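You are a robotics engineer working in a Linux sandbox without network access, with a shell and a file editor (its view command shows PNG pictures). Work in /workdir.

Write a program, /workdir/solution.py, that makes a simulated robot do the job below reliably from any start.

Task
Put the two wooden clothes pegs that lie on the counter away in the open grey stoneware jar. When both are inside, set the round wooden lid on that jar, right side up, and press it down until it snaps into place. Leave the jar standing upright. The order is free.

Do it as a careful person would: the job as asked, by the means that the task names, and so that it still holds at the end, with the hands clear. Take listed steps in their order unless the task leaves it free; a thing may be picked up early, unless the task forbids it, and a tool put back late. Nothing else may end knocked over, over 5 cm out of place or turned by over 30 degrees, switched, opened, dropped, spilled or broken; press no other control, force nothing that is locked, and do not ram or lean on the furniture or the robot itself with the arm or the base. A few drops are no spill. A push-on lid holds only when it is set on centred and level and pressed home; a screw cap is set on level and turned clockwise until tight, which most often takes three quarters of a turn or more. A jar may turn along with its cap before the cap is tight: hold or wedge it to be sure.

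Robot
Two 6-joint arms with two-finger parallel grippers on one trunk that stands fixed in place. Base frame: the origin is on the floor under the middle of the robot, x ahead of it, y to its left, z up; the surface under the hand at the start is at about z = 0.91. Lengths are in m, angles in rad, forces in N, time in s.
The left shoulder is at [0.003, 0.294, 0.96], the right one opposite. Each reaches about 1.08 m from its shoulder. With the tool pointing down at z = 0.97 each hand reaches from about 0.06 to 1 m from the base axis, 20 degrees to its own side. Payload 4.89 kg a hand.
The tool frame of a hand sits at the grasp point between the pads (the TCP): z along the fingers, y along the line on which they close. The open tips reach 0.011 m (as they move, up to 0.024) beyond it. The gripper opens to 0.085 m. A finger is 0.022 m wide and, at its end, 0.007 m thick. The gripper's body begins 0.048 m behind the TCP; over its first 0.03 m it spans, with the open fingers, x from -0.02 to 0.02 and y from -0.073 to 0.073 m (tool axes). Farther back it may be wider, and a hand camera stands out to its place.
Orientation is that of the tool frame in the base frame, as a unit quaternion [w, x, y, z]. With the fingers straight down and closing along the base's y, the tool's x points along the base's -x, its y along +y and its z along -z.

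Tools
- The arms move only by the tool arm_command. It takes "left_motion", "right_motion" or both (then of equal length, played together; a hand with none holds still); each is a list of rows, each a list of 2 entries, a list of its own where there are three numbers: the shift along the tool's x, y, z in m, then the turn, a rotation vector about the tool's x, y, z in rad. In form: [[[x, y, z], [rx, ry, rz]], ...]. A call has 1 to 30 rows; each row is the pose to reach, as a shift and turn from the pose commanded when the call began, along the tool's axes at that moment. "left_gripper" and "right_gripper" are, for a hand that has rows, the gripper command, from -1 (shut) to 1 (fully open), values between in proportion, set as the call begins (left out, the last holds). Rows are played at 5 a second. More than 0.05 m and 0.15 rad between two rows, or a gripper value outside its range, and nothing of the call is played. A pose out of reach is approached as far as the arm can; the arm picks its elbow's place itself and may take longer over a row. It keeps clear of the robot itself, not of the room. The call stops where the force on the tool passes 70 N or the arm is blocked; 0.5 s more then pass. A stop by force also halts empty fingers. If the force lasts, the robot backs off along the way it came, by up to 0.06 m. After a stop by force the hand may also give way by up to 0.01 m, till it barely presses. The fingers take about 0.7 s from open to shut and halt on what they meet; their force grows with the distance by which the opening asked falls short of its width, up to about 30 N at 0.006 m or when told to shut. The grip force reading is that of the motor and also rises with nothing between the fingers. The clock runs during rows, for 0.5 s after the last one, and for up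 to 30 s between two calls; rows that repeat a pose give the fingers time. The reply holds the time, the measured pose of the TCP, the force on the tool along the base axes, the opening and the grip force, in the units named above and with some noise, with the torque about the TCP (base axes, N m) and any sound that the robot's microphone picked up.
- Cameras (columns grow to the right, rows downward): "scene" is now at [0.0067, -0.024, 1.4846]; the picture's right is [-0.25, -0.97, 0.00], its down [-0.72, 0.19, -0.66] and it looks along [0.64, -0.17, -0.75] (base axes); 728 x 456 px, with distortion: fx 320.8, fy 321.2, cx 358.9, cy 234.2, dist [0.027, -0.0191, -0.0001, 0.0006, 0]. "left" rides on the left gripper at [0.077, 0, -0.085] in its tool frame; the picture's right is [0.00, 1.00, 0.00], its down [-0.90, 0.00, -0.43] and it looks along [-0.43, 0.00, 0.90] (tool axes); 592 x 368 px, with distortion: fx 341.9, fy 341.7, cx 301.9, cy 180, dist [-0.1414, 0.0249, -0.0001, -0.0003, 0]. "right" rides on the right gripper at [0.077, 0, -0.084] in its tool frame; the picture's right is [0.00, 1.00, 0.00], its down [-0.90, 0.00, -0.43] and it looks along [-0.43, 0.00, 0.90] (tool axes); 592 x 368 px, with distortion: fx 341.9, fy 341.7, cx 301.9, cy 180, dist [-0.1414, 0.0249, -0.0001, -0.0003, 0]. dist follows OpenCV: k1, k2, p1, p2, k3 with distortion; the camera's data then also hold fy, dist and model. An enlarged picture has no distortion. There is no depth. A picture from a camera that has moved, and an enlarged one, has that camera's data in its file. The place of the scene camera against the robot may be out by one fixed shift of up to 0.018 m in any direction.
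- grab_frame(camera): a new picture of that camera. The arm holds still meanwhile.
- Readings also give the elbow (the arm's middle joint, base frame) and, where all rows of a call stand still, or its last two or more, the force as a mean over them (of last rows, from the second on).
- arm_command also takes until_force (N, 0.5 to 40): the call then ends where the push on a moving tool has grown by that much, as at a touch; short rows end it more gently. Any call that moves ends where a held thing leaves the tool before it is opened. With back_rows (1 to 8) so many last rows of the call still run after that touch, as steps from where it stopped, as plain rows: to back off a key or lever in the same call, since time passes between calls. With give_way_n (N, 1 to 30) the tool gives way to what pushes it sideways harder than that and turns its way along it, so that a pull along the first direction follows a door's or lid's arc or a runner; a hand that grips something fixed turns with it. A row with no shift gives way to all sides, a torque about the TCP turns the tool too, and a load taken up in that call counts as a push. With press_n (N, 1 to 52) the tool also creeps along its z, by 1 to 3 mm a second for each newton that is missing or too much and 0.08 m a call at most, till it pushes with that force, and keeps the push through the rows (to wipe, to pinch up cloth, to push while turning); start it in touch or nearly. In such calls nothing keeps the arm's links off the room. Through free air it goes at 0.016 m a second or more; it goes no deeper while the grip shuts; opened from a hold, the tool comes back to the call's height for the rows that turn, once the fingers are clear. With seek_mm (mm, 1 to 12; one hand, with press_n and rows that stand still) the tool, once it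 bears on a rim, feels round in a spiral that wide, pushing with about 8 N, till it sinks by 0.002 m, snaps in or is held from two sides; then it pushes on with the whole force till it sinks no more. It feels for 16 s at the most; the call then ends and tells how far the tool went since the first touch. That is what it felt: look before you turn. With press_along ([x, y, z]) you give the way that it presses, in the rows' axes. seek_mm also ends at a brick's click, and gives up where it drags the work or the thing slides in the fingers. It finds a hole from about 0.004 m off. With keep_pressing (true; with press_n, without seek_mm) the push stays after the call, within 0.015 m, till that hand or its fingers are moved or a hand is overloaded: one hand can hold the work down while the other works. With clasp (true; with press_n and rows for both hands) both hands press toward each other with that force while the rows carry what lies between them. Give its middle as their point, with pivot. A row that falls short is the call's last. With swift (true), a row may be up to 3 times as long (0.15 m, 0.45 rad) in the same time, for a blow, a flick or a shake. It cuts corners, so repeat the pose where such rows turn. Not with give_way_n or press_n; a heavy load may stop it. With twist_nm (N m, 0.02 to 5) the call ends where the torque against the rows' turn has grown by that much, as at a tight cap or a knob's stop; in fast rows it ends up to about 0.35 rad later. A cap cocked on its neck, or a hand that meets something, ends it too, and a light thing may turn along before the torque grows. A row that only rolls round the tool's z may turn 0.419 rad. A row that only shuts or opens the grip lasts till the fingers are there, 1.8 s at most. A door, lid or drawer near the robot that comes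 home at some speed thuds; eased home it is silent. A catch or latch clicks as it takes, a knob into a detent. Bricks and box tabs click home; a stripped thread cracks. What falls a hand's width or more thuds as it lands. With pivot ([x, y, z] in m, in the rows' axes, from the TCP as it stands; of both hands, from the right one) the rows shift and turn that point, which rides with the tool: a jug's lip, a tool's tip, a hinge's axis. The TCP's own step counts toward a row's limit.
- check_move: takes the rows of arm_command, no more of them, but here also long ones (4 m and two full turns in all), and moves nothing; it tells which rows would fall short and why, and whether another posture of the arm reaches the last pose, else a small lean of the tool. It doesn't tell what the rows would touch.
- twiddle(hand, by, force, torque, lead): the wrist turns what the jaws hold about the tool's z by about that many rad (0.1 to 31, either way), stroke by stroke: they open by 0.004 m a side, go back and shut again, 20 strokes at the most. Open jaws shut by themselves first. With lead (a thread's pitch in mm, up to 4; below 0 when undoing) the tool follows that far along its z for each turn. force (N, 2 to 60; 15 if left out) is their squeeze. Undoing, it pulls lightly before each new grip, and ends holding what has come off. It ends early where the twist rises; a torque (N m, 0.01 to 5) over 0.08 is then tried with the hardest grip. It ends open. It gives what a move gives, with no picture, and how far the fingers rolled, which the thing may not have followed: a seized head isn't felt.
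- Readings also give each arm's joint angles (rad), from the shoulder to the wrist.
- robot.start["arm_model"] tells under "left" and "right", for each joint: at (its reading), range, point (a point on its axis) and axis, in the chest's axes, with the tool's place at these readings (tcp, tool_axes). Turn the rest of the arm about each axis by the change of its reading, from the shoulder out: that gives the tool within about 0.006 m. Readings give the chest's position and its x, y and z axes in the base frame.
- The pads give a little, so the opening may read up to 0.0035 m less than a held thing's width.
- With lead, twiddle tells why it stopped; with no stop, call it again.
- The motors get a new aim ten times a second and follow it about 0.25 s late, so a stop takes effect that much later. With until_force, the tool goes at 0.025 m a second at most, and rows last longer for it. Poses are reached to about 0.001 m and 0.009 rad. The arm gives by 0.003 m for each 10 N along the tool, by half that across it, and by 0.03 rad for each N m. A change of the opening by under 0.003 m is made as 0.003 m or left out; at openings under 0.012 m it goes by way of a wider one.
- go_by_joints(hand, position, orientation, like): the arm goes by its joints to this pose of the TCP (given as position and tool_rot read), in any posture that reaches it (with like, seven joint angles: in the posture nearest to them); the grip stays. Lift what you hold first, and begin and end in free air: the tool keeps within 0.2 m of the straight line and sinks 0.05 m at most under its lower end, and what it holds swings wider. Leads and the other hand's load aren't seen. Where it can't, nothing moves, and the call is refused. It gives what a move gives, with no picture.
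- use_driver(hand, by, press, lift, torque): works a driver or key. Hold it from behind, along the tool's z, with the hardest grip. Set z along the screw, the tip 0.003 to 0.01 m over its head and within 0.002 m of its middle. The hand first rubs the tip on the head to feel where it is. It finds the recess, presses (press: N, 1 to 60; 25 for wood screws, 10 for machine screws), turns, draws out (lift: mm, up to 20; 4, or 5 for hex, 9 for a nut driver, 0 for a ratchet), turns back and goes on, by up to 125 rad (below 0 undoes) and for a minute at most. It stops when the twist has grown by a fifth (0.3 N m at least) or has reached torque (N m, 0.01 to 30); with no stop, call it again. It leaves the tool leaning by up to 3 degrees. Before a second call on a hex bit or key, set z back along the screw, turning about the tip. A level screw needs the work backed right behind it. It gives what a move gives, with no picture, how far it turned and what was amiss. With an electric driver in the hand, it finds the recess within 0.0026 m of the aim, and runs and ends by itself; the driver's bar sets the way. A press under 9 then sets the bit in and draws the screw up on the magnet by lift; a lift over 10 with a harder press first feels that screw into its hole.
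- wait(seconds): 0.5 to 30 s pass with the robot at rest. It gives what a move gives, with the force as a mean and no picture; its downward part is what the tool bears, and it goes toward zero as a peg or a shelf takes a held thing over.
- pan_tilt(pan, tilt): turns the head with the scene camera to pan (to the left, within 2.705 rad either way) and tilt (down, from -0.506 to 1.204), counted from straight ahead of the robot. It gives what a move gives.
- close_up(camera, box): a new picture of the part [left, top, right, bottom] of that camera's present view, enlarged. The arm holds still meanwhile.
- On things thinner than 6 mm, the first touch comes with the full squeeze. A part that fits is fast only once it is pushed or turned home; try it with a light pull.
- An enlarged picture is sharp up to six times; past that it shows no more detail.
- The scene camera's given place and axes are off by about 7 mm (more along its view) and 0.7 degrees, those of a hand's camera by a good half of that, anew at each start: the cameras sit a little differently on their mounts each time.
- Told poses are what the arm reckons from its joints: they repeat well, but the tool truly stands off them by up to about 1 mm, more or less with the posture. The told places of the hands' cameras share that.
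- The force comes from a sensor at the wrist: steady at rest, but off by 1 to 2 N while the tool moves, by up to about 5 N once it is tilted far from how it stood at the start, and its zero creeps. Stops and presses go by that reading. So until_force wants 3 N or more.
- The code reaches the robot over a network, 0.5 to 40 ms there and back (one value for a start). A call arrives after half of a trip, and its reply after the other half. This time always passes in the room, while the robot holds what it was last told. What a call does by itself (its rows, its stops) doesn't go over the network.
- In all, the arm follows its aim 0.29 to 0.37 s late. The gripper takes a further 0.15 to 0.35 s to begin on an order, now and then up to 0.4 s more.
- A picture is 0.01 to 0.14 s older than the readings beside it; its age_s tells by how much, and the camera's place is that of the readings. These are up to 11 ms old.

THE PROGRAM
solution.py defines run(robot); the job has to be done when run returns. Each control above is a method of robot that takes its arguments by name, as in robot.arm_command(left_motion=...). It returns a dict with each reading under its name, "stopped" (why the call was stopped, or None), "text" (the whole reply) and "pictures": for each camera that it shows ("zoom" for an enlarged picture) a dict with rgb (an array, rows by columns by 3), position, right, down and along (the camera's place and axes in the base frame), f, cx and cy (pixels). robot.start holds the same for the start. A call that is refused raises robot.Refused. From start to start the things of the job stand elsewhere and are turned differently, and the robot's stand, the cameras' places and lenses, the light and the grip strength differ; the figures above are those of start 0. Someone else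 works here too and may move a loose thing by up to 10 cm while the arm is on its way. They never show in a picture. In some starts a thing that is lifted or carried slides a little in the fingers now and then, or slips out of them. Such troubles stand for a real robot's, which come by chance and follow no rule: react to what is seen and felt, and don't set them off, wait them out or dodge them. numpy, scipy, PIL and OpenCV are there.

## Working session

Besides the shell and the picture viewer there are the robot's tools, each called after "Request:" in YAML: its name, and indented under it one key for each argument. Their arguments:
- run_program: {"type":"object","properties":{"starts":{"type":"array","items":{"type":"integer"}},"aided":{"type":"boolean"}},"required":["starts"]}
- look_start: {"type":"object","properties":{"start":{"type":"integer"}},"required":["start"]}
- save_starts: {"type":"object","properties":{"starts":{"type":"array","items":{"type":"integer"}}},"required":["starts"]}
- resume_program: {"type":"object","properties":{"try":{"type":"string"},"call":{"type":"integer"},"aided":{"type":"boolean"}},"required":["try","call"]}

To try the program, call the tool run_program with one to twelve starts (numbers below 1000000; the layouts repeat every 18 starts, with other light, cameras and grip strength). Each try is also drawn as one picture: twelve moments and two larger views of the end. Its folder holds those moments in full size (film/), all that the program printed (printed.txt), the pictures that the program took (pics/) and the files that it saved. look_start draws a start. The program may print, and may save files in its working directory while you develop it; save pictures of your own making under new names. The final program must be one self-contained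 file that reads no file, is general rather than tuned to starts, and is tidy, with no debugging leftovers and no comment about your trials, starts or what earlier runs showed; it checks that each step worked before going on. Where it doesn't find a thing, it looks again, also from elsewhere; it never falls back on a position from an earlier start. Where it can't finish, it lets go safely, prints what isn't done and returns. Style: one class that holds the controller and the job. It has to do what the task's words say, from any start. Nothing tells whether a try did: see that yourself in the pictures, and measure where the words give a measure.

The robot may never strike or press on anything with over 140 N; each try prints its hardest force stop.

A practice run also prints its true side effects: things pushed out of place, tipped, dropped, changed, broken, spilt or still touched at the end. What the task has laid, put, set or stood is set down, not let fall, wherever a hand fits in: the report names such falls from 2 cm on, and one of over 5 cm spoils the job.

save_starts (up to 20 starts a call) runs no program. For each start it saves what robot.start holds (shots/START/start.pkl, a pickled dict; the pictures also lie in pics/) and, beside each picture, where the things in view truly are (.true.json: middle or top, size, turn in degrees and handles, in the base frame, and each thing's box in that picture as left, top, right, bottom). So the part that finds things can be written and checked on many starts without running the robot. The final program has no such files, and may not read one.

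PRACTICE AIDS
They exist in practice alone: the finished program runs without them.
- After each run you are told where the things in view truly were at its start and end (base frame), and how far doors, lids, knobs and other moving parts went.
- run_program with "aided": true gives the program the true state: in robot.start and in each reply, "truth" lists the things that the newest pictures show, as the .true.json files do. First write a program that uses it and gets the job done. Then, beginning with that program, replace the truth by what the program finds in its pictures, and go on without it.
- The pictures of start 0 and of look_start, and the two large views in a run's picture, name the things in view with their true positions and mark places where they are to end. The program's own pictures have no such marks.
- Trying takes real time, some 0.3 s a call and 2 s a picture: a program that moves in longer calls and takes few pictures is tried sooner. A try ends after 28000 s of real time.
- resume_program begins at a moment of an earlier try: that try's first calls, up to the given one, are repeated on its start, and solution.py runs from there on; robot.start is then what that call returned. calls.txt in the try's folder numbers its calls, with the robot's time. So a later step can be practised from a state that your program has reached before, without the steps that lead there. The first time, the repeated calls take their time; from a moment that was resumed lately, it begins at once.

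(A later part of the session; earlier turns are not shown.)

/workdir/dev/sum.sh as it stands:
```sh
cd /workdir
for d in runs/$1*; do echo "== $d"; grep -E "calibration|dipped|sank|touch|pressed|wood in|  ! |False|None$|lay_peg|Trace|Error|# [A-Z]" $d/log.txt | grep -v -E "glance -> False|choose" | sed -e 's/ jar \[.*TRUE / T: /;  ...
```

Request:
run_program:
  starts: [1,11,12,13,14,15,16,17]
  aided: true

```text
start 1: the program ran to its end; ended at 332 s after 244 calls; force stops 0; side effects: none; picture: runs/017_start1/film.png
truly, at the start (base frame, m): clothes peg middle [0.501, 0.055, 0.915], turned 9.0 degrees; clothes peg middle [0.45, -0.24, 0.915], turned 31.0 degrees; stoneware jar middle [0.63, 0.074, 0.971], turned -102.0 degrees; lid middle [0.51, 0.25, 0.924], turned -90.0 degrees; clothes peg leg middle [0.45, -0.231, 0.915], turned to -0.0 degrees (shut 0.0, open 16.0); clothes peg leg middle [0.504, 0.063, 0.915], turned to -0.0 degrees (shut 0.0, open 16.0); rag middle [0.718, 0.332, 0.915], its own corners [[0.575, 0.409, 0.911], [0.674, 0.195, 0.911], [0.825, 0.239, 0.924], [0.636, 0.381, 0.914]], 61% lying open; radish seed pouch middle [0.82, 0.214, 0.973]; radish seed dish middle [0.73, -0.24, 0.933], turned -90.0 degrees
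truly, at the end (base frame, m): stoneware jar middle [0.631, 0.072, 0.971], turned -103.0 degrees; lid middle [0.631, 0.072, 1.036], turned -90.0 degrees; kitchen scale tare button middle [0.618, -0.471, 0.929], slid to -0.0 (shut 0.0, open 0.002)
truly, parts that move: clothes peg leg turns from 0 (shut) to 16 (open) degrees: -0 at the start, -0 to -0 on the way, -0 at the end; clothes peg leg turns from 0 (shut) to 16 (open) degrees: -0 at the start, -0 to -0 on the way, -0 at the end; clothes peg leg turns from 0 (shut) to 16 (open) degrees: -0 at the start, -0 to -0 on the way, -0 at the end; kitchen scale tare button slides from 0 (shut) to 2 (open) mm: -0 at the start, -0 to -0 on the way, -0 at the end; seed cupboard drawer slides from 0 (shut) to 475 (open) mm: 0 at the start, 0 to 0 on the way, 0 at the end; clothes peg leg turns from 0 (shut) to 16 (open) degrees: -0 at the start, -0 to -0 on the way, -0 at the end; clothes peg leg turns from 0 (shut) to 16 (open) degrees: -0 at the start, -0 to -0 on the way, -0 at the end; clothes peg leg turns from 0 (shut) to 16 (open) degrees: -0 at the start, -0 to -0 on the way, -0 at the end
Done: both pegs are in the jar and its lid has snapped into place.

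start 11: the program ran to its end; ended at 234 s after 180 calls; force stops 0; side effects: none; picture: runs/017_start11/film.png
truly, at the start (base frame, m): clothes peg middle [0.398, -0.094, 0.915], turned 148.0 degrees; clothes peg middle [0.407, -0.304, 0.915], turned -50.0 degrees; stoneware jar middle [0.56, 0.079, 0.971], turned 3.0 degrees; lid middle [0.46, 0.25, 0.924], turned -90.0 degrees; clothes peg leg middle [0.39, -0.098, 0.915], turned to -0.0 degrees (shut 0.0, open 16.0); clothes peg leg middle [0.416, -0.303, 0.915], turned to -0.0 degrees (shut 0.0, open 16.0); radish seed dish middle [0.68, -0.24, 0.933], turned -90.0 degrees; rag middle [0.668, 0.332, 0.915], its own corners [[0.525, 0.409, 0.911], [0.624, 0.195, 0.911], [0.775, 0.239, 0.924], [0.586, 0.381, 0.914]], 61% lying open; radish seed pouch middle [0.77, 0.214, 0.973]
truly, at the end (base frame, m): stoneware jar middle [0.559, 0.073, 0.971], turned 2.0 degrees; lid middle [0.559, 0.073, 1.036], turned -90.0 degrees; kitchen scale tare button middle [0.568, -0.471, 0.929], slid to -0.0 (shut 0.0, open 0.002); kitchen scale middle [0.65, -0.41, 0.919], turned -86.0 degrees; rag middle [0.668, 0.332, 0.915], its own corners [[0.525, 0.409, 0.911], [0.624, 0.195, 0.911], [0.775, 0.239, 0.924], [0.586, 0.381, 0.914]], 61% lying open; radish seed dish middle [0.68, -0.24, 0.933], turned -90.0 degrees
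truly, parts that move: clothes peg leg turns from 0 (shut) to 16 (open) degrees: -0 at the start, -0 to -0 on the way, -0 at the end; clothes peg leg turns from 0 (shut) to 16 (open) degrees: -0 at the start, -0 to -0 on the way, -0 at the end; kitchen scale tare button slides from 0 (shut) to 2 (open) mm: -0 at the start, -0 to -0 on the way, -0 at the end; clothes peg leg turns from 0 (shut) to 16 (open) degrees: -0 at the start, -0 to -0 on the way, -0 at the end; seed cupboard drawer slides from 0 (shut) to 475 (open) mm: 0 at the start, 0 to 0 on the way, 0 at the end; clothes peg leg turns from 0 (shut) to 16 (open) degrees: -0 at the start, -0 to -0 on the way, -0 at the end; clothes peg leg turns from 0 (shut) to 16 (open) degrees: -0 at the start, -0 to -0 on the way, -0 at the end; clothes peg leg turns from 0 (shut) to 16 (open) degrees: -0 at the start, -0 to -0 on the way, -0 at the end
Done: both pegs are in the jar and its lid has snapped into place.

start 12: the program ran to its end; ended at 292 s after 231 calls; force stops 0; side effects: none; picture: runs/017_start12/film.png
truly, at the start (base frame, m): clothes peg middle [0.38, -0.337, 0.915], turned -155.0 degrees; clothes peg middle [0.467, -0.277, 0.915], turned -146.0 degrees; stoneware jar middle [0.554, 0.036, 0.971], turned 167.0 degrees; lid middle [0.46, 0.2, 0.924], turned -90.0 degrees; clothes peg leg middle [0.467, -0.286, 0.915], turned to -0.0 degrees (shut 0.0, open 16.0); clothes peg leg middle [0.38, -0.345, 0.915], turned to -0.0 degrees (shut 0.0, open 16.0)
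truly, at the end (base frame, m): stoneware jar middle [0.554, 0.033, 0.971], turned 166.0 degrees; lid middle [0.554, 0.033, 1.036], turned -90.0 degrees; kitchen scale tare button middle [0.568, -0.521, 0.929], slid to -0.0 (shut 0.0, open 0.002); radish seed dish middle [0.68, -0.29, 0.933], turned -90.0 degrees; kitchen scale middle [0.65, -0.46, 0.919], turned -86.0 degrees; rag middle [0.668, 0.282, 0.915], its own corners [[0.525, 0.359, 0.911], [0.624, 0.145, 0.911], [0.775, 0.189, 0.924], [0.586, 0.331, 0.914]], 61% lying open
truly, parts that move: clothes peg leg turns from 0 (shut) to 16 (open) degrees: -0 at the start, -0 to -0 on the way, -0 at the end; clothes peg leg turns from 0 (shut) to 16 (open) degrees: -0 at the start, -0 to -0 on the way, -0 at the end; kitchen scale tare button slides from 0 (shut) to 2 (open) mm: -0 at the start, -0 to -0 on the way, -0 at the end; clothes peg leg turns from 0 (shut) to 16 (open) degrees: -0 at the start, -0 to -0 on the way, -0 at the end; seed cupboard drawer slides from 0 (shut) to 475 (open) mm: 0 at the start, 0 to 0 on the way, 0 at the end; dial turns from 0 (shut) to 355 (open) degrees: 0 at the start, 0 to 0 on the way, 0 at the end; clothes peg leg turns from 0 (shut) to 16 (open) degrees: -0 at the start, -0 to -0 on the way, -0 at the end; clothes peg leg turns from 0 (shut) to 16 (open) degrees: -0 at the start, -0 to -0 on the way, -0 at the end
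Done: both pegs are in the jar and its lid has snapped into place.

start 13: the program ran to its end; ended at 230 s after 180 calls; force stops 0; side effects: none; picture: runs/017_start13/film.png
truly, at the start (base frame, m): clothes peg middle [0.379, -0.031, 0.915], turned -169.0 degrees; clothes peg middle [0.441, -0.494, 0.915], turned 116.0 degrees; stoneware jar middle [0.555, -0.012, 0.971], turned -139.0 degrees; clothes peg leg middle [0.376, -0.04, 0.915], turned to -0.0 degrees (shut 0.0, open 16.0); lid middle [0.46, 0.15, 0.924], turned -90.0 degrees; radish seed dish middle [0.68, -0.34, 0.933], turned -90.0 degrees; clothes peg leg middle [0.432, -0.494, 0.915], turned to -0.0 degrees (shut 0.0, open 16.0); mesh lid middle [0.7, -0.1, 0.919], turned -90.0 degrees
truly, at the end (base frame, m): stoneware jar middle [0.555, -0.016, 0.971], turned -141.0 degrees; lid middle [0.555, -0.016, 1.036], turned -90.0 degrees; radish seed dish middle [0.68, -0.34, 0.933], turned -90.0 degrees; kitchen scale tare button middle [0.568, -0.571, 0.929], slid to -0.0 (shut 0.0, open 0.002)
truly, parts that move: clothes peg leg turns from 0 (shut) to 16 (open) degrees: -0 at the start, -0 to -0 on the way, -0 at the end; clothes peg leg turns from 0 (shut) to 16 (open) degrees: -0 at the start, -0 to -0 on the way, -0 at the end; clothes peg leg turns from 0 (shut) to 16 (open) degrees: -0 at the start, -0 to -0 on the way, -0 at the end; kitchen scale tare button slides from 0 (shut) to 2 (open) mm: -0 at the start, -0 to -0 on the way, -0 at the end; seed cupboard drawer slides from 0 (shut) to 475 (open) mm: 0 at the start, 0 to 0 on the way, 0 at the end; dial turns from 0 (shut) to 355 (open) degrees: 0 at the start, 0 to 0 on the way, 0 at the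 end; clothes peg leg turns from 0 (shut) to 16 (open) degrees: -0 at the start, -0 to -0 on the way, -0 at the end; clothes peg leg turns from 0 (shut) to 16 (open) degrees: -0 at the start, -0 to -0 on the way, -0 at the end
Done: both pegs are in the jar and its lid has snapped into place.

start 14: the program ran to its end; ended at 266 s after 209 calls; force stops 0; side effects: none; picture: runs/017_start14/film.png
truly, at the start (base frame, m): clothes peg middle [0.417, -0.205, 0.915], turned 101.0 degrees; clothes peg middle [0.27, -0.302, 0.915], turned 162.0 degrees; stoneware jar middle [0.557, 0.002, 0.971], turned 171.0 degrees; clothes peg leg middle [0.408, -0.202, 0.915], turned to -0.0 degrees (shut 0.0, open 16.0); lid middle [0.46, 0.2, 0.924], turned -90.0 degrees; radish seed dish middle [0.68, -0.29, 0.933], turned -90.0 degrees; clothes peg leg middle [0.263, -0.307, 0.915], turned to -0.0 degrees (shut 0.0, open 16.0); kitchen scale middle [0.65, -0.46, 0.919], turned -86.0 degrees; kitchen scale tare button middle [0.568, -0.521, 0.929], slid to -0.0 (shut 0.0, open 0.002); mesh lid middle [0.7, -0.05, 0.919], turned -90.0 degrees; measuring cup middle [0.83, -0.185, 0.936], turned 10.0 degrees
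truly, at the end (base frame, m): stoneware jar middle [0.559, -0.002, 0.971], turned 169.0 degrees; kitchen scale tare button middle [0.568, -0.521, 0.929], slid to -0.0 (shut 0.0, open 0.002); lid middle [0.559, -0.002, 1.036], turned -87.0 degrees; radish seed dish middle [0.68, -0.29, 0.933], turned -90.0 degrees; kitchen scale middle [0.65, -0.46, 0.919], turned -86.0 degrees; rag middle [0.668, 0.282, 0.915], its own corners [[0.525, 0.359, 0.911], [0.624, 0.145, 0.911], [0.775, 0.189, 0.924], [0.586, 0.331, 0.914]], 61% lying open
truly, parts that move: clothes peg leg turns from 0 (shut) to 16 (open) degrees: -0 at the start, -0 to -0 on the way, -0 at the end; clothes peg leg turns from 0 (shut) to 16 (open) degrees: -0 at the start, -0 to -0 on the way, -0 at the end; kitchen scale tare button slides from 0 (shut) to 2 (open) mm: -0 at the start, -0 to -0 on the way, -0 at the end; clothes peg leg turns from 0 (shut) to 16 (open) degrees: -0 at the start, -0 to -0 on the way, -0 at the end; seed cupboard drawer slides from 0 (shut) to 475 (open) mm: 0 at the start, 0 to 0 on the way, 0 at the end; clothes peg leg turns from 0 (shut) to 16 (open) degrees: -0 at the start, -0 to -0 on the way, -0 at the end; clothes peg leg turns from 0 (shut) to 16 (open) degrees: -0 at the start, -0 to -0 on the way, -0 at the end; clothes peg leg turns from 0 (shut) to 16 (open) degrees: -0 at the start, -0 to -0 on the way, -0 at the end
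Done: both pegs are in the jar and its lid has snapped into place.

start 15: the program ran to its end; ended at 266 s after 203 calls; force stops 0; side effects: none; picture: runs/017_start15/film.png
truly, at the start (base frame, m): clothes peg middle [0.317, -0.048, 0.915], turned -90.0 degrees; clothes peg middle [0.468, -0.431, 0.915], turned -3.0 degrees; stoneware jar middle [0.556, 0.063, 0.971], turned 90.0 degrees; lid middle [0.46, 0.2, 0.924], turned -90.0 degrees; clothes peg leg middle [0.325, -0.053, 0.915], turned to -0.0 degrees (shut 0.0, open 16.0)
truly, at the end (base frame, m): stoneware jar middle [0.555, 0.06, 0.971], turned 90.0 degrees; lid middle [0.555, 0.06, 1.036], turned -89.0 degrees; kitchen scale tare button middle [0.568, -0.521, 0.929], slid to -0.0 (shut 0.0, open 0.002); radish seed dish middle [0.68, -0.29, 0.933], turned -90.0 degrees; kitchen scale middle [0.65, -0.46, 0.919], turned -86.0 degrees; rag middle [0.668, 0.282, 0.915], its own corners [[0.525, 0.359, 0.911], [0.624, 0.145, 0.911], [0.775, 0.189, 0.924], [0.586, 0.331, 0.914]], 61% lying open
truly, parts that move: clothes peg leg turns from 0 (shut) to 16 (open) degrees: -0 at the start, -0 to -0 on the way, -0 at the end; kitchen scale tare button slides from 0 (shut) to 2 (open) mm: -0 at the start, -0 to -0 on the way, -0 at the end; clothes peg leg turns from 0 (shut) to 16 (open) degrees: -0 at the start, -0 to -0 on the way, -0 at the end; seed cupboard drawer slides from 0 (shut) to 475 (open) mm: 0 at the start, 0 to 0 on the way, 0 at the end; clothes peg leg turns from 0 (shut) to 16 (open) degrees: -0 at the start, -0 to -0 on the way, -0 at the end; dial turns from 0 (shut) to 355 (open) degrees: 0 at the start, 0 to 0 on the way, 0 at the end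; clothes peg leg turns from 0 (shut) to 16 (open) degrees: -0 at the start, -0 to -0 on the way, -0 at the end; clothes peg leg turns from 0 (shut) to 16 (open) degrees: -0 at the start, -0 to -0 on the way, -0 at the end
Done: both pegs are in the jar and its lid has snapped into place.

start 16: the program ran to its end; ended at 328 s after 244 calls; force stops 0; side effects: none; picture: runs/017_start16/film.png
truly, at the start (base frame, m): clothes peg middle [0.418, 0.034, 0.915], turned -175.0 degrees; clothes peg middle [0.246, -0.188, 0.915], turned 97.0 degrees; stoneware jar middle [0.551, 0.029, 0.971], turned 11.0 degrees; clothes peg leg middle [0.414, 0.026, 0.915], turned to -0.0 degrees (shut 0.0, open 16.0); clothes peg leg middle [0.238, -0.184, 0.915], turned to -0.0 degrees (shut 0.0, open 16.0); lid middle [0.46, 0.25, 0.924], turned -90.0 degrees
truly, at the end (base frame, m): stoneware jar middle [0.552, 0.023, 0.971], turned 10.0 degrees; kitchen scale tare button middle [0.568, -0.471, 0.929], slid to -0.0 (shut 0.0, open 0.002); lid middle [0.552, 0.023, 1.036], turned -89.0 degrees; kitchen scale middle [0.65, -0.41, 0.919], turned -86.0 degrees; rag middle [0.668, 0.332, 0.915], its own corners [[0.525, 0.409, 0.911], [0.624, 0.195, 0.911], [0.775, 0.239, 0.924], [0.586, 0.381, 0.914]], 61% lying open; radish seed dish middle [0.68, -0.24, 0.933], turned -90.0 degrees
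truly, parts that move: clothes peg leg turns from 0 (shut) to 16 (open) degrees: -0 at the start, -0 to -0 on the way, -0 at the end; clothes peg leg turns from 0 (shut) to 16 (open) degrees: -0 at the start, -0 to -0 on the way, -0 at the end; kitchen scale tare button slides from 0 (shut) to 2 (open) mm: -0 at the start, -0 to -0 on the way, -0 at the end; clothes peg leg turns from 0 (shut) to 16 (open) degrees: -0 at the start, -0 to -0 on the way, -0 at the end; seed cupboard drawer slides from 0 (shut) to 475 (open) mm: 0 at the start, 0 to 0 on the way, 0 at the end; clothes peg leg turns from 0 (shut) to 16 (open) degrees: -0 at the start, -0 to -0 on the way, -0 at the end; clothes peg leg turns from 0 (shut) to 16 (open) degrees: -0 at the start, -0 to -0 on the way, -0 at the end; clothes peg leg turns from 0 (shut) to 16 (open) degrees: -0 at the start, -0 to -0 on the way, -0 at the end
Done: both pegs are in the jar and its lid has snapped into place.

start 17: the program ran to its end; ended at 266 s after 207 calls; force stops 0; side effects: none; picture: runs/017_start17/film.png
truly, at the start (base frame, m): clothes peg middle [0.403, -0.177, 0.915], turned 44.0 degrees; clothes peg middle [0.318, -0.057, 0.915], turned -177.0 degrees; stoneware jar middle [0.58, 0.034, 0.971], turned 161.0 degrees; lid middle [0.46, 0.2, 0.924], turned -90.0 degrees; clothes peg leg middle [0.401, -0.168, 0.915], turned to -0.0 degrees (shut 0.0, open 16.0); clothes peg leg middle [0.314, -0.065, 0.915], turned to -0.0 degrees (shut 0.0, open 16.0); rag middle [0.668, 0.282, 0.915], its own corners [[0.525, 0.359, 0.911], [0.624, 0.145, 0.911], [0.775, 0.189, 0.924], [0.586, 0.331, 0.914]], 61% lying open; radish seed pouch middle [0.77, 0.164, 0.973]; radish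 seed dish middle [0.68, -0.29, 0.933], turned -90.0 degrees; mesh lid middle [0.7, -0.05, 0.919], turned -90.0 degrees
truly, at the end (base frame, m): stoneware jar middle [0.581, 0.03, 0.971], turned 160.0 degrees; lid middle [0.581, 0.03, 1.036], turned -89.0 degrees; kitchen scale tare button middle [0.568, -0.521, 0.929], slid to -0.0 (shut 0.0, open 0.002); radish seed dish middle [0.68, -0.29, 0.933], turned -90.0 degrees; kitchen scale middle [0.65, -0.46, 0.919], turned -86.0 degrees; rag middle [0.668, 0.282, 0.915], its own corners [[0.525, 0.359, 0.911], [0.624, 0.145, 0.911], [0.775, 0.189, 0.924], [0.586, 0.331, 0.914]], 61% lying open
truly, parts that move: clothes peg leg turns from 0 (shut) to 16 (open) degrees: -0 at the start, -0 to -0 on the way, -0 at the end; clothes peg leg turns from 0 (shut) to 16 (open) degrees: -0 at the start, -0 to -0 on the way, -0 at the end; clothes peg leg turns from 0 (shut) to 16 (open) degrees: -0 at the start, -0 to -0 on the way, -0 at the end; kitchen scale tare button slides from 0 (shut) to 2 (open) mm: -0 at the start, -0 to -0 on the way, -0 at the end; seed cupboard drawer slides from 0 (shut) to 475 (open) mm: 0 at the start, 0 to 0 on the way, 0 at the end; clothes peg leg turns from 0 (shut) to 16 (open) degrees: -0 at the start, -0 to -0 on the way, -0 at the end; clothes peg leg turns from 0 (shut) to 16 (open) degrees: -0 at the start, -0 to -0 on the way, -0 at the end; clothes peg leg turns from 0 (shut) to 16 (open) degrees: -0 at the start, -0 to -0 on the way, -0 at the end
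Done: both pegs are in the jar and its lid has snapped into place.
```

```bash
cd /workdir; sh dev/sum.sh 017 120 | grep -v -E "dipped|pressed|# touch|calibration|: touch|snap"
```

```text
== runs/017_start1
[40 56s] lay_peg_handy -> None T: peg [0.433, -0.123, 0.915] y20 t0 | peg [0.45, -0.24, 0.915] y31 t0 | jar [0.63, 0.074
[58 78s] take_peg right -> False T: peg [0.523, -0.113, 0.915] y55 t0 | peg [0.45, -0.24, 0.915] y31 t0 | jar [0.63, 0.0
[84 112s] lay_peg_handy -> None T: peg [0.483, -0.123, 0.915] y20 t0 | peg [0.45, -0.24, 0.915] y31 t0 | jar [0.63, 0.07
[119 158s] # wood in jar True 0.0000 0.9762
[156 210s] # wood in jar True 0.9762 1.9587
[224 304s] # sank 0.0003 0.0229 11.9000
== runs/017_start11
[55 70s] # wood in jar True 0.0000 1.0450
[92 120s] # wood in jar True 1.0450 2.1537
[159 206s] # sank 0.0030 0.0250 10.7526
[176 228s] ! 3 (right hand): the held thing left the tool; the commanded 0.0851 0.0304
== runs/017_start12
[42 56s] take_peg right -> False T: peg [0.38, -0.337, 0.915] y-155 t0 | peg [0.464, -0.357, 0.915] y-119 t0 | jar [0.55
[43 58s] lay_peg_handy -> None T: peg [0.38, -0.337, 0.915] y-155 t0 | peg [0.464, -0.357, 0.915] y-119 t0 | jar [0.554,
[79 103s] # wood in jar True 0.0000 1.0775
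[108 139s] lay_peg_handy -> None T: peg [0.452, -0.163, 0.915] y-50 t0 | peg [0.548, 0.027, 0.919] y-123 t0 | jar [0.554
[143 181s] # wood in jar True 1.0775 1.8437
[211 264s] # sank 0.0006 0.0235 13.1578
== runs/017_start13
[55 66s] # wood in jar True 0.0000 0.9437
[91 115s] # wood in jar True 0.9437 1.2287
[160 204s] # sank 0.0010 0.0247 12.4211
== runs/017_start14
[55 68s] # wood in jar True 0.0000 0.9412
[86 110s] lay_peg_handy -> None T: peg [0.556, 0.015, 0.919] y122 t0 | peg [0.457, -0.162, 0.915] y-49 t0 | jar [0.557, 
[122 155s] # wood in jar True 0.9412 1.8350
[189 240s] # sank 0.0032 0.0238 13.3540
== runs/017_start15
[44 58s] lay_peg_handy -> None T: peg [0.317, -0.048, 0.915] y-90 t0 | peg [0.455, -0.161, 0.915] y-50 t0 | jar [0.556, 
[79 103s] # wood in jar True 0.0000 0.8475
[115 150s] # wood in jar True 0.8475 1.6950
[183 239s] # sank 0.0009 0.0242 13.1106
== runs/017_start16
[41 51s] ! 5 (right hand): the held thing left the tool; the commanded 0.0852 0.0000
[41 51s] hang_peg_into_jar right -> False T: peg [0.394, 0.042, 0.915] y-139 t0 | peg [0.246, -0.188, 0.915] y97 t0 | ja
[49 67s] # wood in jar False 0.0000 0.0000
[100 138s] # wood in jar True 0.0000 1.0512
[123 170s] hang_peg_into_jar right -> False T: peg [0.547, 0.018, 0.919] y-119 t0 | peg [0.41, -0.025, 0.932] y89 t1 | j
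[125 175s] ! thud 0.0848 0.0852
[129 179s] # wood in jar False 1.0512 1.0350
[166 228s] # wood in jar True 1.0512 1.9700
[224 302s] # sank 0.0040 0.0255 14.2500
== runs/017_start17
[47 57s] lay_peg_handy -> None T: peg [0.432, -0.165, 0.915] y20 t0 | peg [0.318, -0.057, 0.915] y-177 t0 | jar [0.58, 0
[82 100s] # wood in jar True 0.0000 0.8775
[120 153s] # wood in jar True 0.8775 1.9162
[187 239s] # sank 0.0030 0.0236 11.6000
```

```bash
cd /workdir && wc -l src/*.py && cat src/0head.py src/1motion.py
```

```text
   68 src/0head.py
  146 src/1motion.py
  127 src/2plan.py
  297 src/3vision.py
  202 src/4pegs.py
  286 src/5lid.py
 1126 total
"""Put two clothes pegs into the stoneware jar and press its wooden lid home.

A pose is [x, y, z, heading, lean]: the TCP, the level direction of the hand's camera side,
and the angle by which the fingers point from straight down toward that direction.
"""
import cv2
import numpy as np
from scipy.optimize import least_squares, minimize
from scipy.spatial.transform import Rotation

HANDS = ("left", "right")
SIDE = {"left": 1.0, "right": -1.0}
OTHER = {"left": "right", "right": "left"}
UP = np.array([0.0, 0.0, 1.0])

# The things, in metres.
COUNTER = 0.91
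JAR_RADIUS = 0.0555
JAR_WALL = 0.004
RIM = COUNTER + 0.122
LID_RADIUS = 0.0575
LID_HEIGHT = 0.0275
LID_PLUG = 0.010
PEG_LENGTH = 0.072
PEG_HEIGHT = 0.010
PEG_COUNT = 2

# The gripper.
FULL_OPENING = 0.085
FINGER_HALF_WIDTH = 0.011

# The way of working.
TRAVEL_HEIGHT = RIM + 0.11
HEADINGS = tuple(np.radians(range(30, 331, 30)))
REACH_MIDDLE, REACH_HALF = (0.47, 0.0), (0.29, 0.66)
PEG_OPENING = 0.034
PEG_LIFT = 0.018
NOSE_GRIPS = [(-0.023, 0.0, np.radians(lean), PEG_OPENING) for lean in (50, 42)]
CLASP_LEAN = np.radians(35)
CLASP_FORCE = 14.0
LID_CLEARANCE = 0.016
PRESS_OPENING = 0.03


class PegsIntoJar:
    """The controller and the job."""

    def __init__(self, robot):
        self.robot = robot
        self.state = robot.start
        self.aim, self.aim_axes, self.arms, self.lens = {}, {}, {}, {}
        for hand in HANDS:
            self.adopt_measured(hand)
            position, axes = self.measured(hand)
            self.arms[hand] = self.arm_geometry(hand)
            self.lens[hand] = axes.T @ (robot.start["pictures"][hand]["position"] - position)
        self.lens_error = {}
        self.scene_error = np.zeros(3)
        self.jar = None
        self.lid = None
        self.pegs = []
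        self.carried = np.zeros((0, 4))
        self.clutter_from = np.inf
        self.stowed = 0
        self.wood_in_jar = self.wood_counted = 0.0
        self.idle_squeeze = 0.0
        self.snapped = False

    # ------------------------------------------------------------------ poses

    @staticmethod
    def wrap(angle):
        return (angle + np.pi) % (2 * np.pi) - np.pi

    @staticmethod
    def toward(heading):
        return np.array([np.cos(heading), np.sin(heading), 0.0])

    @staticmethod
    def apart(one, other):
        """The level distance between two points or poses."""
        return np.hypot(one[0] - other[0], one[1] - other[1])

    @staticmethod
    def shifted(pose, shift):
        return np.array([*(pose[:3] + shift), *pose[3:]])

    @staticmethod
    def axes(heading, lean):
        """The tool's x, y and z as columns."""
        ch, sh, cl, sl = np.cos(heading), np.sin(heading), np.cos(lean), np.sin(lean)
        return np.array([[ch * cl, sh, ch * sl], [sh * cl, -ch, sh * sl], [sl, 0.0, -cl]])

    @staticmethod
    def tip_length(opening):
        """How far the finger tips reach beyond the TCP."""
        return np.interp(opening, [0.015, 0.043, 0.07, FULL_OPENING], [0.024, 0.022, 0.0165, 0.011])

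    def pose_with(self, local, point, heading, lean):
        """The pose that brings a point given in the tool frame to a point in the base frame."""
        return np.array([*(point - self.axes(heading, lean) @ local), heading, lean])

    # ------------------------------------------------------------------ moving

    def measured(self, hand):
        w, x, y, z = self.state[hand + "_tool_rot"]
        return np.array(self.state[hand + "_position"]), Rotation.from_quat([x, y, z, w]).as_matrix()

    def opening(self, hand):
        return self.state[hand + "_grip_width"]

    def joints(self, hand):
        return np.array(self.state[hand + "_joint angles"])

    def force(self, hand):
        return np.array(self.state[hand + "_wrist_force"])

    def adopt_measured(self, hand):
        position, axes = self.measured(hand)
        heading, lean = np.arctan2(axes[0, 1], -axes[1, 1]), np.arctan2(axes[2, 0], -axes[2, 2])
        self.aim[hand], self.aim_axes[hand] = np.array([*position, heading, lean]), axes

    def rows(self, hand, path):
        """Poses as shifts and turns from the pose last commanded; the turns run on past a half turn."""
        back, rows, last = self.aim_axes[hand].T, [], np.zeros(3)
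        for pose in path:
            turn = Rotation.from_matrix(back @ self.axes(*pose[3:])).as_rotvec()
            last = turn if turn @ last > -1 else turn * (1 - 2 * np.pi / np.linalg.norm(turn))
            rows.append([(back @ (pose[:3] - self.aim[hand][:3])).tolist(), last.tolist()])
        return rows

    @staticmethod
    def row_count(start, end, step):
        change = end - start
        return max(1, int(np.ceil(max(np.linalg.norm(change[:3]) / step, np.linalg.norm(change[3:]) / 0.13))))

    def play(self, paths, opening=None, **options):
        """Play paths of equal length, one for each hand named. Gives why that was stopped, or None."""
        for first in range(0, len(next(iter(paths.values()))), 22):
            call = dict(options)
            for hand, path in paths.items():
                call[hand + "_motion"] = self.rows(hand, path[first:first + 22])
                if opening is not None:
                    call[hand + "_gripper"] = float(np.clip(2 * opening / FULL_OPENING - 1, -1, 1))
            self.state = self.robot.arm_command(**call)
            self.snapped |= "snap" in str(self.state.get("heard"))
            stopped = self.state["stopped"]
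            for hand, path in paths.items():
                end = path[first:first + 22][-1]
                self.aim[hand], self.aim_axes[hand] = np.array(end), self.axes(*end[3:])
                if np.linalg.norm(self.measured(hand)[0] - end[:3]) > 0.02:
                    stopped = stopped or "the arm fell short"
            if stopped:
                for hand in paths:
                    self.adopt_measured(hand)
                return stopped
        return None

    def move(self, goals, step=0.03, dwell=0, **options):
        """Take the hands named straight to their poses, together."""
        ends = {}
        for hand, goal in goals.items():
            ends[hand] = np.array(goal)
            ends[hand][3] = self.aim[hand][3] + self.wrap(goal[3] - self.aim[hand][3])
        count = max(self.row_count(self.aim[hand], end, step) for hand, end in ends.items())
        return self.play({hand: [*np.linspace(self.aim[hand], end, count + 1)[1:]] + [end] * dwell
                          for hand, end in ends.items()}, **options)

    def shift(self, hands, shift, **options):
        return self.move({hand: self.shifted(self.aim[hand], shift) for hand in hands}, **options)

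    def grip(self, hand, opening):
        self.carried = np.zeros((0, 4))
        if abs(self.opening(hand) - opening) > 0.003:
            self.play({hand: [self.aim[hand]]}, opening)

    def descend(self, goals, touch=7.0):
        """Go gently to poses near other things. Gives how far short of them a touch ended it."""
        for hand in goals:
            self.aim[hand][:3] = self.measured(hand)[0]
        self.move(goals, step=0.01, until_force=touch)
        return max(np.linalg.norm(self.aim[hand][:3] - goal[:3]) for hand, goal in goals.items())

    def rise(self, hands, height=TRAVEL_HEIGHT, step=0.03):
        """Take empty hands straight up."""
        for _ in range(3):
            goals = {hand: self.shifted(self.aim[hand], UP * (height - self.aim[hand][2]))
                     for hand in hands if self.aim[hand][2] < height - 0.005}
            if not goals or not self.move(goals, step):
                return

    def travel(self, hand, goals, heights=(TRAVEL_HEIGHT,)):
        """Go to the first of some poses that can be reached by way of one of the heights; tells if it got there."""
        for height in heights:
            for goal in goals:
                path = self.plan(hand, goal, height)
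                if path is not None:
                    return not self.play({hand: path})
        return False

    def park(self, *hands):
        """Take hands to their own sides, out of the other's way and of the head's view."""
        for hand in hands:
            place = np.array([0.42, 0.33 * SIDE[hand], COUNTER + 0.37])
            for _ in range(5):
                if np.linalg.norm(self.aim[hand][:3] - place) < 0.02:
                    break
                self.rise([hand])
                goals = [np.array([*place, heading, 0.0]) for heading in self.turns(hand, HEADINGS[2::3])]
                if not self.travel(hand, goals):
                    self.shift([hand], (place - self.aim[hand][:3]) / 4, step=0.01, until_force=10.0)
            else:
                raise RuntimeError(f"the {hand} arm doesn't get back to its side")
```

```bash
cd /workdir && cat src/2plan.py
```

```text
    # ------------------------------------------------------------------ planning

    def arm_geometry(self, hand):
        """The arm's joints and tool in the base frame, as they stand at the start."""
        model = self.state["arm_model"][hand]
        chest = np.array(self.state["chest axes"])
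        return {"at": np.array(model["at"]), "range": np.array(model["range"]), "tool": self.measured(hand),
                "points": model["point"] @ chest + self.state["chest position"], "axes": model["axis"] @ chest}

    def forward(self, hand, joints):
        """The joints' points and axes and the tool's place and axes at these joint angles."""
        arm = self.arms[hand]
        turn, shift, points, axes = np.eye(3), np.zeros(3), [], []
        for point, axis, angle in zip(arm["points"], arm["axes"], joints - arm["at"]):
            points.append(turn @ point + shift)
            axes.append(turn @ axis)
            about = cv2.Rodrigues(axes[-1] * angle)[0]
            turn, shift = about @ turn, about @ (shift - points[-1]) + points[-1]
        return np.array(points), np.array(axes), turn @ arm["tool"][0] + shift, turn @ arm["tool"][1]

    def solve(self, hand, pose, joints):
        """Joint angles near the given ones that reach a pose without nearing their ends, or None."""
        wanted, found = self.axes(*pose[3:]), joints
        low, high = self.arms[hand]["range"].T
        low, high = np.minimum(low + 0.12, joints - 0.005), np.maximum(high - 0.12, joints + 0.005)
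        for _ in range(8):
            points, axes, tcp, tool = self.forward(hand, found)
            error = np.concatenate([pose[:3] - tcp, cv2.Rodrigues(wanted @ tool.T)[0].ravel()])
            if np.linalg.norm(error) < 0.002:
                return found if np.all((found > low) & (found < high) & (abs(found - joints) < 0.5)) else None
            jacobian = np.hstack([np.cross(axes, tcp - points), axes])
            found = found + jacobian @ np.linalg.solve(jacobian.T @ jacobian + 1e-5 * np.eye(6), error)
        return None

    def hand_balls(self, pose, opening, carried=()):
        """The gripper and what it carries as balls [x, y, z, radius]; the first four are the fingers."""
        half, tip = opening / 2, self.tip_length(opening)
        pairs = [(half + 0.005, tip - 0.011, 0.012), (half + 0.012, tip - 0.036, 0.016),
                 (0.024 + 0.85 * half, tip - 0.052, 0.017), (0.044 + 0.25 * half, -0.062, 0.021)]
        balls = np.array([[0, side * y, z, radius] for y, z, radius in pairs for side in (1, -1)]
                         + [[0, 0, -0.06, 0.025], [0, 0, -0.115, 0.044], [0.08, 0, -0.09, 0.026],
                            [-0.043, 0, -0.09, 0.02], [-0.043, 0, -0.115, 0.02], *carried])
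        balls[:, :3] = balls[:, :3] @ self.axes(*pose[3:]).T + pose[:3]
        return balls

    def arm_balls(self, hand, joints):
        """The forearm and the wrist as balls."""
        points, axes, _, _ = self.forward(hand, joints)
        elbow, first, second, flange = points[3:]
        third = flange + axes[6] * ((second - flange) @ axes[6])
        return np.array([[*point, 0.055] for point in np.linspace(elbow, first, 6)]
                        + [[*point, 0.078] for point in (first, (first + second) / 2, second, third)]
                        + [[*(third + flange) / 2, 0.05], [*flange, 0.045]])

    def posts(self):
        """The things that are in the way, as upright cylinders [x, y, top, radius]."""
        posts = [[*(middle + self.toward(heading) * along)[:2], COUNTER + PEG_HEIGHT, 0.012]
                 for middle, heading in self.pegs for along in (-0.026, 0.0, 0.026)]
        if self.jar is not None:
            posts.append([*self.jar, JAR_RADIUS])
        if self.lid is not None:
            posts.append([*self.lid, LID_RADIUS])
        return posts

    def room(self, balls, others=()):
        """The least gap between the balls and the things, the counter, what stands behind the jar and other balls."""
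        ground = COUNTER + np.clip(balls[4:, 0] - self.clutter_from, 0, 0.16)
        gaps = [(balls[4:, 2] - balls[4:, 3] - ground).min()]
        for x, y, top, radius in self.posts():
            beside = np.hypot(balls[:, 0] - x, balls[:, 1] - y) - radius
            gaps.append((np.hypot(beside.clip(0), (balls[:, 2] - top).clip(0)) - balls[:, 3]).min())
        if len(others):
            between = np.linalg.norm(balls[:, None, :3] - others[:, :3], axis=-1)
            gaps.append((between - balls[:, 3:] - others[:, 3]).min() - 0.012)
        return min(gaps)

    def follow(self, hand, corners, opening, margin):
        """The rows through some poses if the arm can follow them with room to spare and its elbow bent, else None."""
        other, joints = OTHER[hand], self.joints(hand)
        others = np.vstack([self.hand_balls(self.aim[other], self.opening(other)),
                            self.arm_balls(other, self.joints(other))])

        def room(pose, joints):
            balls = np.vstack([self.hand_balls(pose, opening, self.carried), self.arm_balls(hand, joints)])
            return self.room(balls, others)

        path, start = [], self.aim[hand]
        margin = min(margin, room(start, joints) - 0.001)
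        for end in corners:
            if not path or abs(end - start).max() > 1e-6:
                path += [*np.linspace(start, end, self.row_count(start, end, 0.04) + 1)[1:]]
            start = end
        for pose in path:
            joints = self.solve(hand, pose, joints)
            if joints is None or room(pose, joints) < margin:
                return None
        return path if joints[3] > 0.5 and self.in_reach({hand: path}) else None

    def in_reach(self, paths):
        """Whether the robot itself finds that it can follow the paths."""
        call = {}
        for hand, path in paths.items():
            picks = np.linspace(0, len(path) - 1, min(len(path), 30)).round().astype(int)
            call[hand + "_motion"] = self.rows(hand, [path[pick] for pick in picks])
        try:
            return "fall short" not in self.robot.check_move(**call)["text"]
        except self.robot.Refused:
            return False

    def plan(self, hand, goal, height=TRAVEL_HEIGHT, opening=None, margin=0.004):
        """A path up to a height, across and down to a pose, turning either way round, or None."""
        start = self.aim[hand]
        opening = self.opening(hand) if opening is None else opening
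        if self.room(self.hand_balls(goal, opening, self.carried)) < margin:
            return None
        short = self.wrap(goal[3] - start[3])
        for detour in (False, True):
            for turn in (short, short - np.copysign(2 * np.pi, short)):
                end = np.array([*goal[:3], start[3] + turn, goal[4]])
                first, last = (self.shifted(pose, UP * max(0.0, height - pose[2])) for pose in (start, end))
                between = [np.array([0.48, 0.12 * SIDE[hand], height + 0.03, pose[3], 0.0])
                           for pose in (start, end) if detour]
                path = self.follow(hand, [first, *between, last, end], opening, margin)
                if path is not None:
                    return path
        return None
```

```bash
cd /workdir && cat src/4pegs.py
```

```text
    # ------------------------------------------------------------------ the pegs

    def find_peg(self):
        """A peg on the counter as a hand's camera sees it, or None."""
        tried = []
        for index, picture in enumerate(self.views()):
            if index == 0:
                self.glance(picture)
            spots = self.spot_pegs(picture, REACH_MIDDLE, REACH_HALF)
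            spots.sort(key=lambda spot: -spot[2] * (0.4 if spot[0][0] > self.clutter_from + 0.1 else 1.0))
            self.pegs = [spot[:2] for spot in spots[:PEG_COUNT - self.stowed]]
            fresh = [spot[0] for spot in spots if all(self.apart(spot[0], old) > 0.05 for old in tried)]
            for guess in fresh[:2]:
                tried.append(guess)
                peg = self.measure_peg(guess)
                if peg:
                    return peg
        return None

    def measure_peg(self, guess):
        """Look at a peg from above, or from as nearly above as a hand gets."""
        hand = self.nearer_hand(guess)
        for share in (0.0, 0.2, 0.4):
            picture = self.look_down(hand, guess + share * (self.jar - guess), RIM + 0.17)
            if picture:
                return self.see_peg(picture, guess)
        return None

    def peg_grasp(self, peg, along, turn, lean, opening):
        """The pose whose finger tips, just clear of the counter, meet at a place along the peg."""
        middle, heading = peg
        tips = middle + self.toward(heading) * along + UP * (0.0015 + FINGER_HALF_WIDTH * abs(np.sin(lean)))
        held = PEG_LENGTH if opening == FULL_OPENING else 0.0
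        return self.pose_with(UP * self.tip_length(held), tips, heading + turn, lean)

    def choose_grasp(self, peg, styles, margin, hands=HANDS):
        """The first hand and style of grasp by which the peg can be reached, or None."""
        for hand in sorted(hands, key=lambda hand: hand != self.nearer_hand(peg[0])):
            for style in styles:
                grasp, opening = self.peg_grasp(peg, *style), style[-1]
                if self.room(self.hand_balls(grasp, opening)) < margin:
                    continue
                self.park(OTHER[hand])
                if self.plan(hand, grasp, opening=opening, margin=margin) is not None:
                    return hand, style
        return None

    def holds_peg(self, hand):
        return 0.005 < self.opening(hand) < PEG_LENGTH + 0.004

    def take_peg(self, peg, hand, style):
        """Grip a peg, looking at it again from just above, and lift it a little; tells if it is held."""
        if hand not in self.lens_error:
            self.find_jar(hand)
        self.grip(hand, style[-1])
        grasp = self.peg_grasp(peg, *style)
        if not self.travel(hand, [self.shifted(grasp, UP * 0.15)]):
            return False
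        if self.glance(self.picture("scene")):
            return False
        for height in (0.04, 0.0):
            self.shift([hand], 0.0)
            seen = self.see_peg(self.picture(hand), peg[0], 0.09)
            if seen is None or self.apart(seen[0], peg[0]) > 0.02 or abs(np.sin(seen[1] - peg[1])) > 0.25:
                return False
            peg = seen[0], peg[1] + self.wrap(2 * (seen[1] - peg[1])) / 2
            short = self.descend({hand: self.shifted(self.peg_grasp(peg, *style), UP * height)})
            if short > 0.004:
                return False
        if short > 0:
            self.shift([hand], UP * 0.001)
        self.grip(hand, 0.0)
        if not self.holds_peg(hand):
            return False
        body = peg[0] + UP * PEG_HEIGHT / 2 + np.outer([-0.03, -0.01, 0.01, 0.03], self.toward(peg[1]))
        self.carried = np.column_stack([(body - self.aim[hand][:3]) @ self.aim_axes[hand], np.full(4, 0.009)])
        return not self.shift([hand], UP * PEG_LIFT, step=0.007) and self.holds_peg(hand)

    def carry_peg_low(self, hand, goals):
        height = self.aim[hand][2]
        return self.travel(hand, goals, (height, height + 0.015))

    def set_peg_down(self, hand):
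        """Lower the held peg until it rests on what is below it, and let go."""
        lowest = self.hand_balls(self.aim[hand], 0.0, self.carried)[-len(self.carried):, 2].min()
        self.descend({hand: self.shifted(self.aim[hand], UP * (COUNTER + PEG_HEIGHT / 2 - lowest))}, 4.0)
        self.grip(hand, min(FULL_OPENING, self.opening(hand) + 0.02))

    def lay_peg_handy(self, peg):
        """Take an awkward peg any way that fits and lay it on a free spot, turned for a slanting grip."""
        leans = np.radians([0, 20, -20, 35, -35, 50])
        styles = [(along, turn, lean, opening) for along, opening in ((0.0, PEG_OPENING), (-0.023, 0.026), (0.02, 0.03))
                  for lean in leans for turn in (0, np.pi)]
        styles += [(0.0, turn, lean, FULL_OPENING) for lean in leans for turn in (np.pi / 2, -np.pi / 2)]
        spots = [np.array([self.clutter_from - back, y, COUNTER])
                 for back in (0.1, 0.15, 0.2) for y in np.arange(-0.28, 0.2, 0.04)]
        spots.sort(key=lambda spot: self.apart(spot, peg[0]) + 2 * self.apart(spot, (0.45, -0.15)))
        headings = sorted(np.radians([130, 165, 200]), key=lambda heading: abs(self.wrap(heading - peg[1])))
        places = [(spot, heading) for spot in spots for heading in headings
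                  if all(self.apart(spot, post) > post[3] + 0.065 for post in self.posts())
                  and self.room(self.hand_balls(self.peg_grasp((spot, heading), *NOSE_GRIPS[0]), PEG_OPENING)) > 0.018]
        usual = self.clutter_from
        for self.clutter_from, margin in ((usual, 0.012), (usual, 0.002), (max(usual, peg[0][0] + 0.04), 0.002)):
            choice = self.choose_grasp(peg, styles, margin)
            if choice:
                break
        else:
            raise RuntimeError("a peg lies where the fingers can't get at it")
        hand, style = choice
        if self.take_peg(peg, hand, style):
            goals = [self.shifted(self.peg_grasp(place, *style), UP * PEG_LIFT) for place in places]
            if not self.carry_peg_low(hand, goals[:12]) and self.holds_peg(hand):
                self.travel(hand, goals)
            if self.holds_peg(hand):
                self.set_peg_down(hand)
        self.rise([hand])
        self.clutter_from = usual

    def bring_peg_to_jar(self, hand):
        """Carry the peg low to the jar's foot, so as not to raise it near the counter's edge; tells if it holds."""
        pose, gripped = self.aim[hand], self.opening(hand)
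        local = self.carried[:, :3].mean(0)
        middle = pose[:3] + self.aim_axes[hand] @ local
        if self.apart(middle, self.jar) > 0.17:
            goals = [self.pose_with(local, [*self.jar[:2], middle[2]] + 0.155 * self.toward(way), heading, pose[4])
                     for way in np.radians([140, 170, 200, 230]) for heading in HEADINGS[1:-1]]
            goals.sort(key=lambda goal: self.apart(goal, pose) + 0.1 * abs(self.wrap(goal[3] - pose[3])))
            self.carry_peg_low(hand, goals)
        if self.holds_peg(hand) and abs(self.opening(hand) - gripped) > 0.0004:
            self.set_peg_down(hand)
            return False
        return self.holds_peg(hand)

    def hang_peg_into_jar(self, hand):
        """Lower the held peg, forked end first, to the jar's floor and let go; tells if that was done."""

        def inside(heading):
            """The knuckles are wider than the mouth: they come down to just over it, across its middle."""
            return self.pose_with(-UP * 0.032, self.jar, heading, np.radians(-10))

        low = self.aim[hand]
        for _ in range(6):
            if not self.holds_peg(hand):
                return False
            goals = [self.shifted(inside(heading), UP * 0.145) for heading in self.turns(hand, HEADINGS[1:-1])]
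            if not self.travel(hand, goals):
                continue
            self.shift([hand], 0.0)
            before, sight = self.jar, self.see_jar(self.picture(hand), self.jar)
            if not sight:
                self.find_jar(hand)
                continue
            self.jar = sight[0]
            if self.apart(self.jar, before) > 0.01 or not self.holds_peg(hand):
                continue
            goal = inside(self.aim[hand][3])
            self.move({hand: self.shifted(goal, UP * 0.125)})
            short = self.descend({hand: goal}, 4.0)
            if short < 0.03 and self.holds_peg(hand):
                if short > 0:
                    self.shift([hand], UP * 0.003)
                self.grip(hand, self.opening(hand) + 0.009)
                self.rise([hand], RIM + 0.03, 0.015)
                return True
            self.rise([hand])
        if self.holds_peg(hand) and self.travel(hand, [low]):
            self.set_peg_down(hand)
        return False

    def stow_peg(self, peg):
        """Take a peg slantwise by its nose, so that it hangs far enough below the fingers to be set down in the jar."""
        hands = [hand for hand in HANDS if self.apart(self.jar, self.arms[hand]["points"][0]) < 0.77]
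        choice = self.choose_grasp(peg, NOSE_GRIPS, 0.012, hands or HANDS)
        if choice is None:
            self.lay_peg_handy(peg)
            return
        hand, style = choice
        if self.take_peg(peg, hand, style) and self.bring_peg_to_jar(hand):
            released, aimed_at = self.hang_peg_into_jar(hand), self.jar
            self.rise([hand])
            self.grip(hand, FULL_OPENING)
            self.find_jar(hand)
            self.count_in(released and self.apart(self.jar, aimed_at) < 0.01)

    def count_in(self, expected):
        """Count one more peg if the last look into the jar showed it, or if it can lie hidden under another."""
        self.note("wood in jar", expected, self.wood_counted, self.wood_in_jar)
        if self.wood_in_jar > self.wood_counted + 0.35 or (expected and self.stowed):
            self.stowed, self.wood_counted = self.stowed + 1, self.wood_in_jar

    def stow_pegs(self):
        for _ in range(24):
            peg = self.find_peg()
            if peg is None:
                raise RuntimeError("no further peg is to be seen on the counter")
            self.stow_peg(peg)
            self.carried = np.zeros((0, 4))
            if self.stowed == PEG_COUNT:
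                self.pegs = []
                return
        raise RuntimeError("the pegs couldn't be got into the jar")
```

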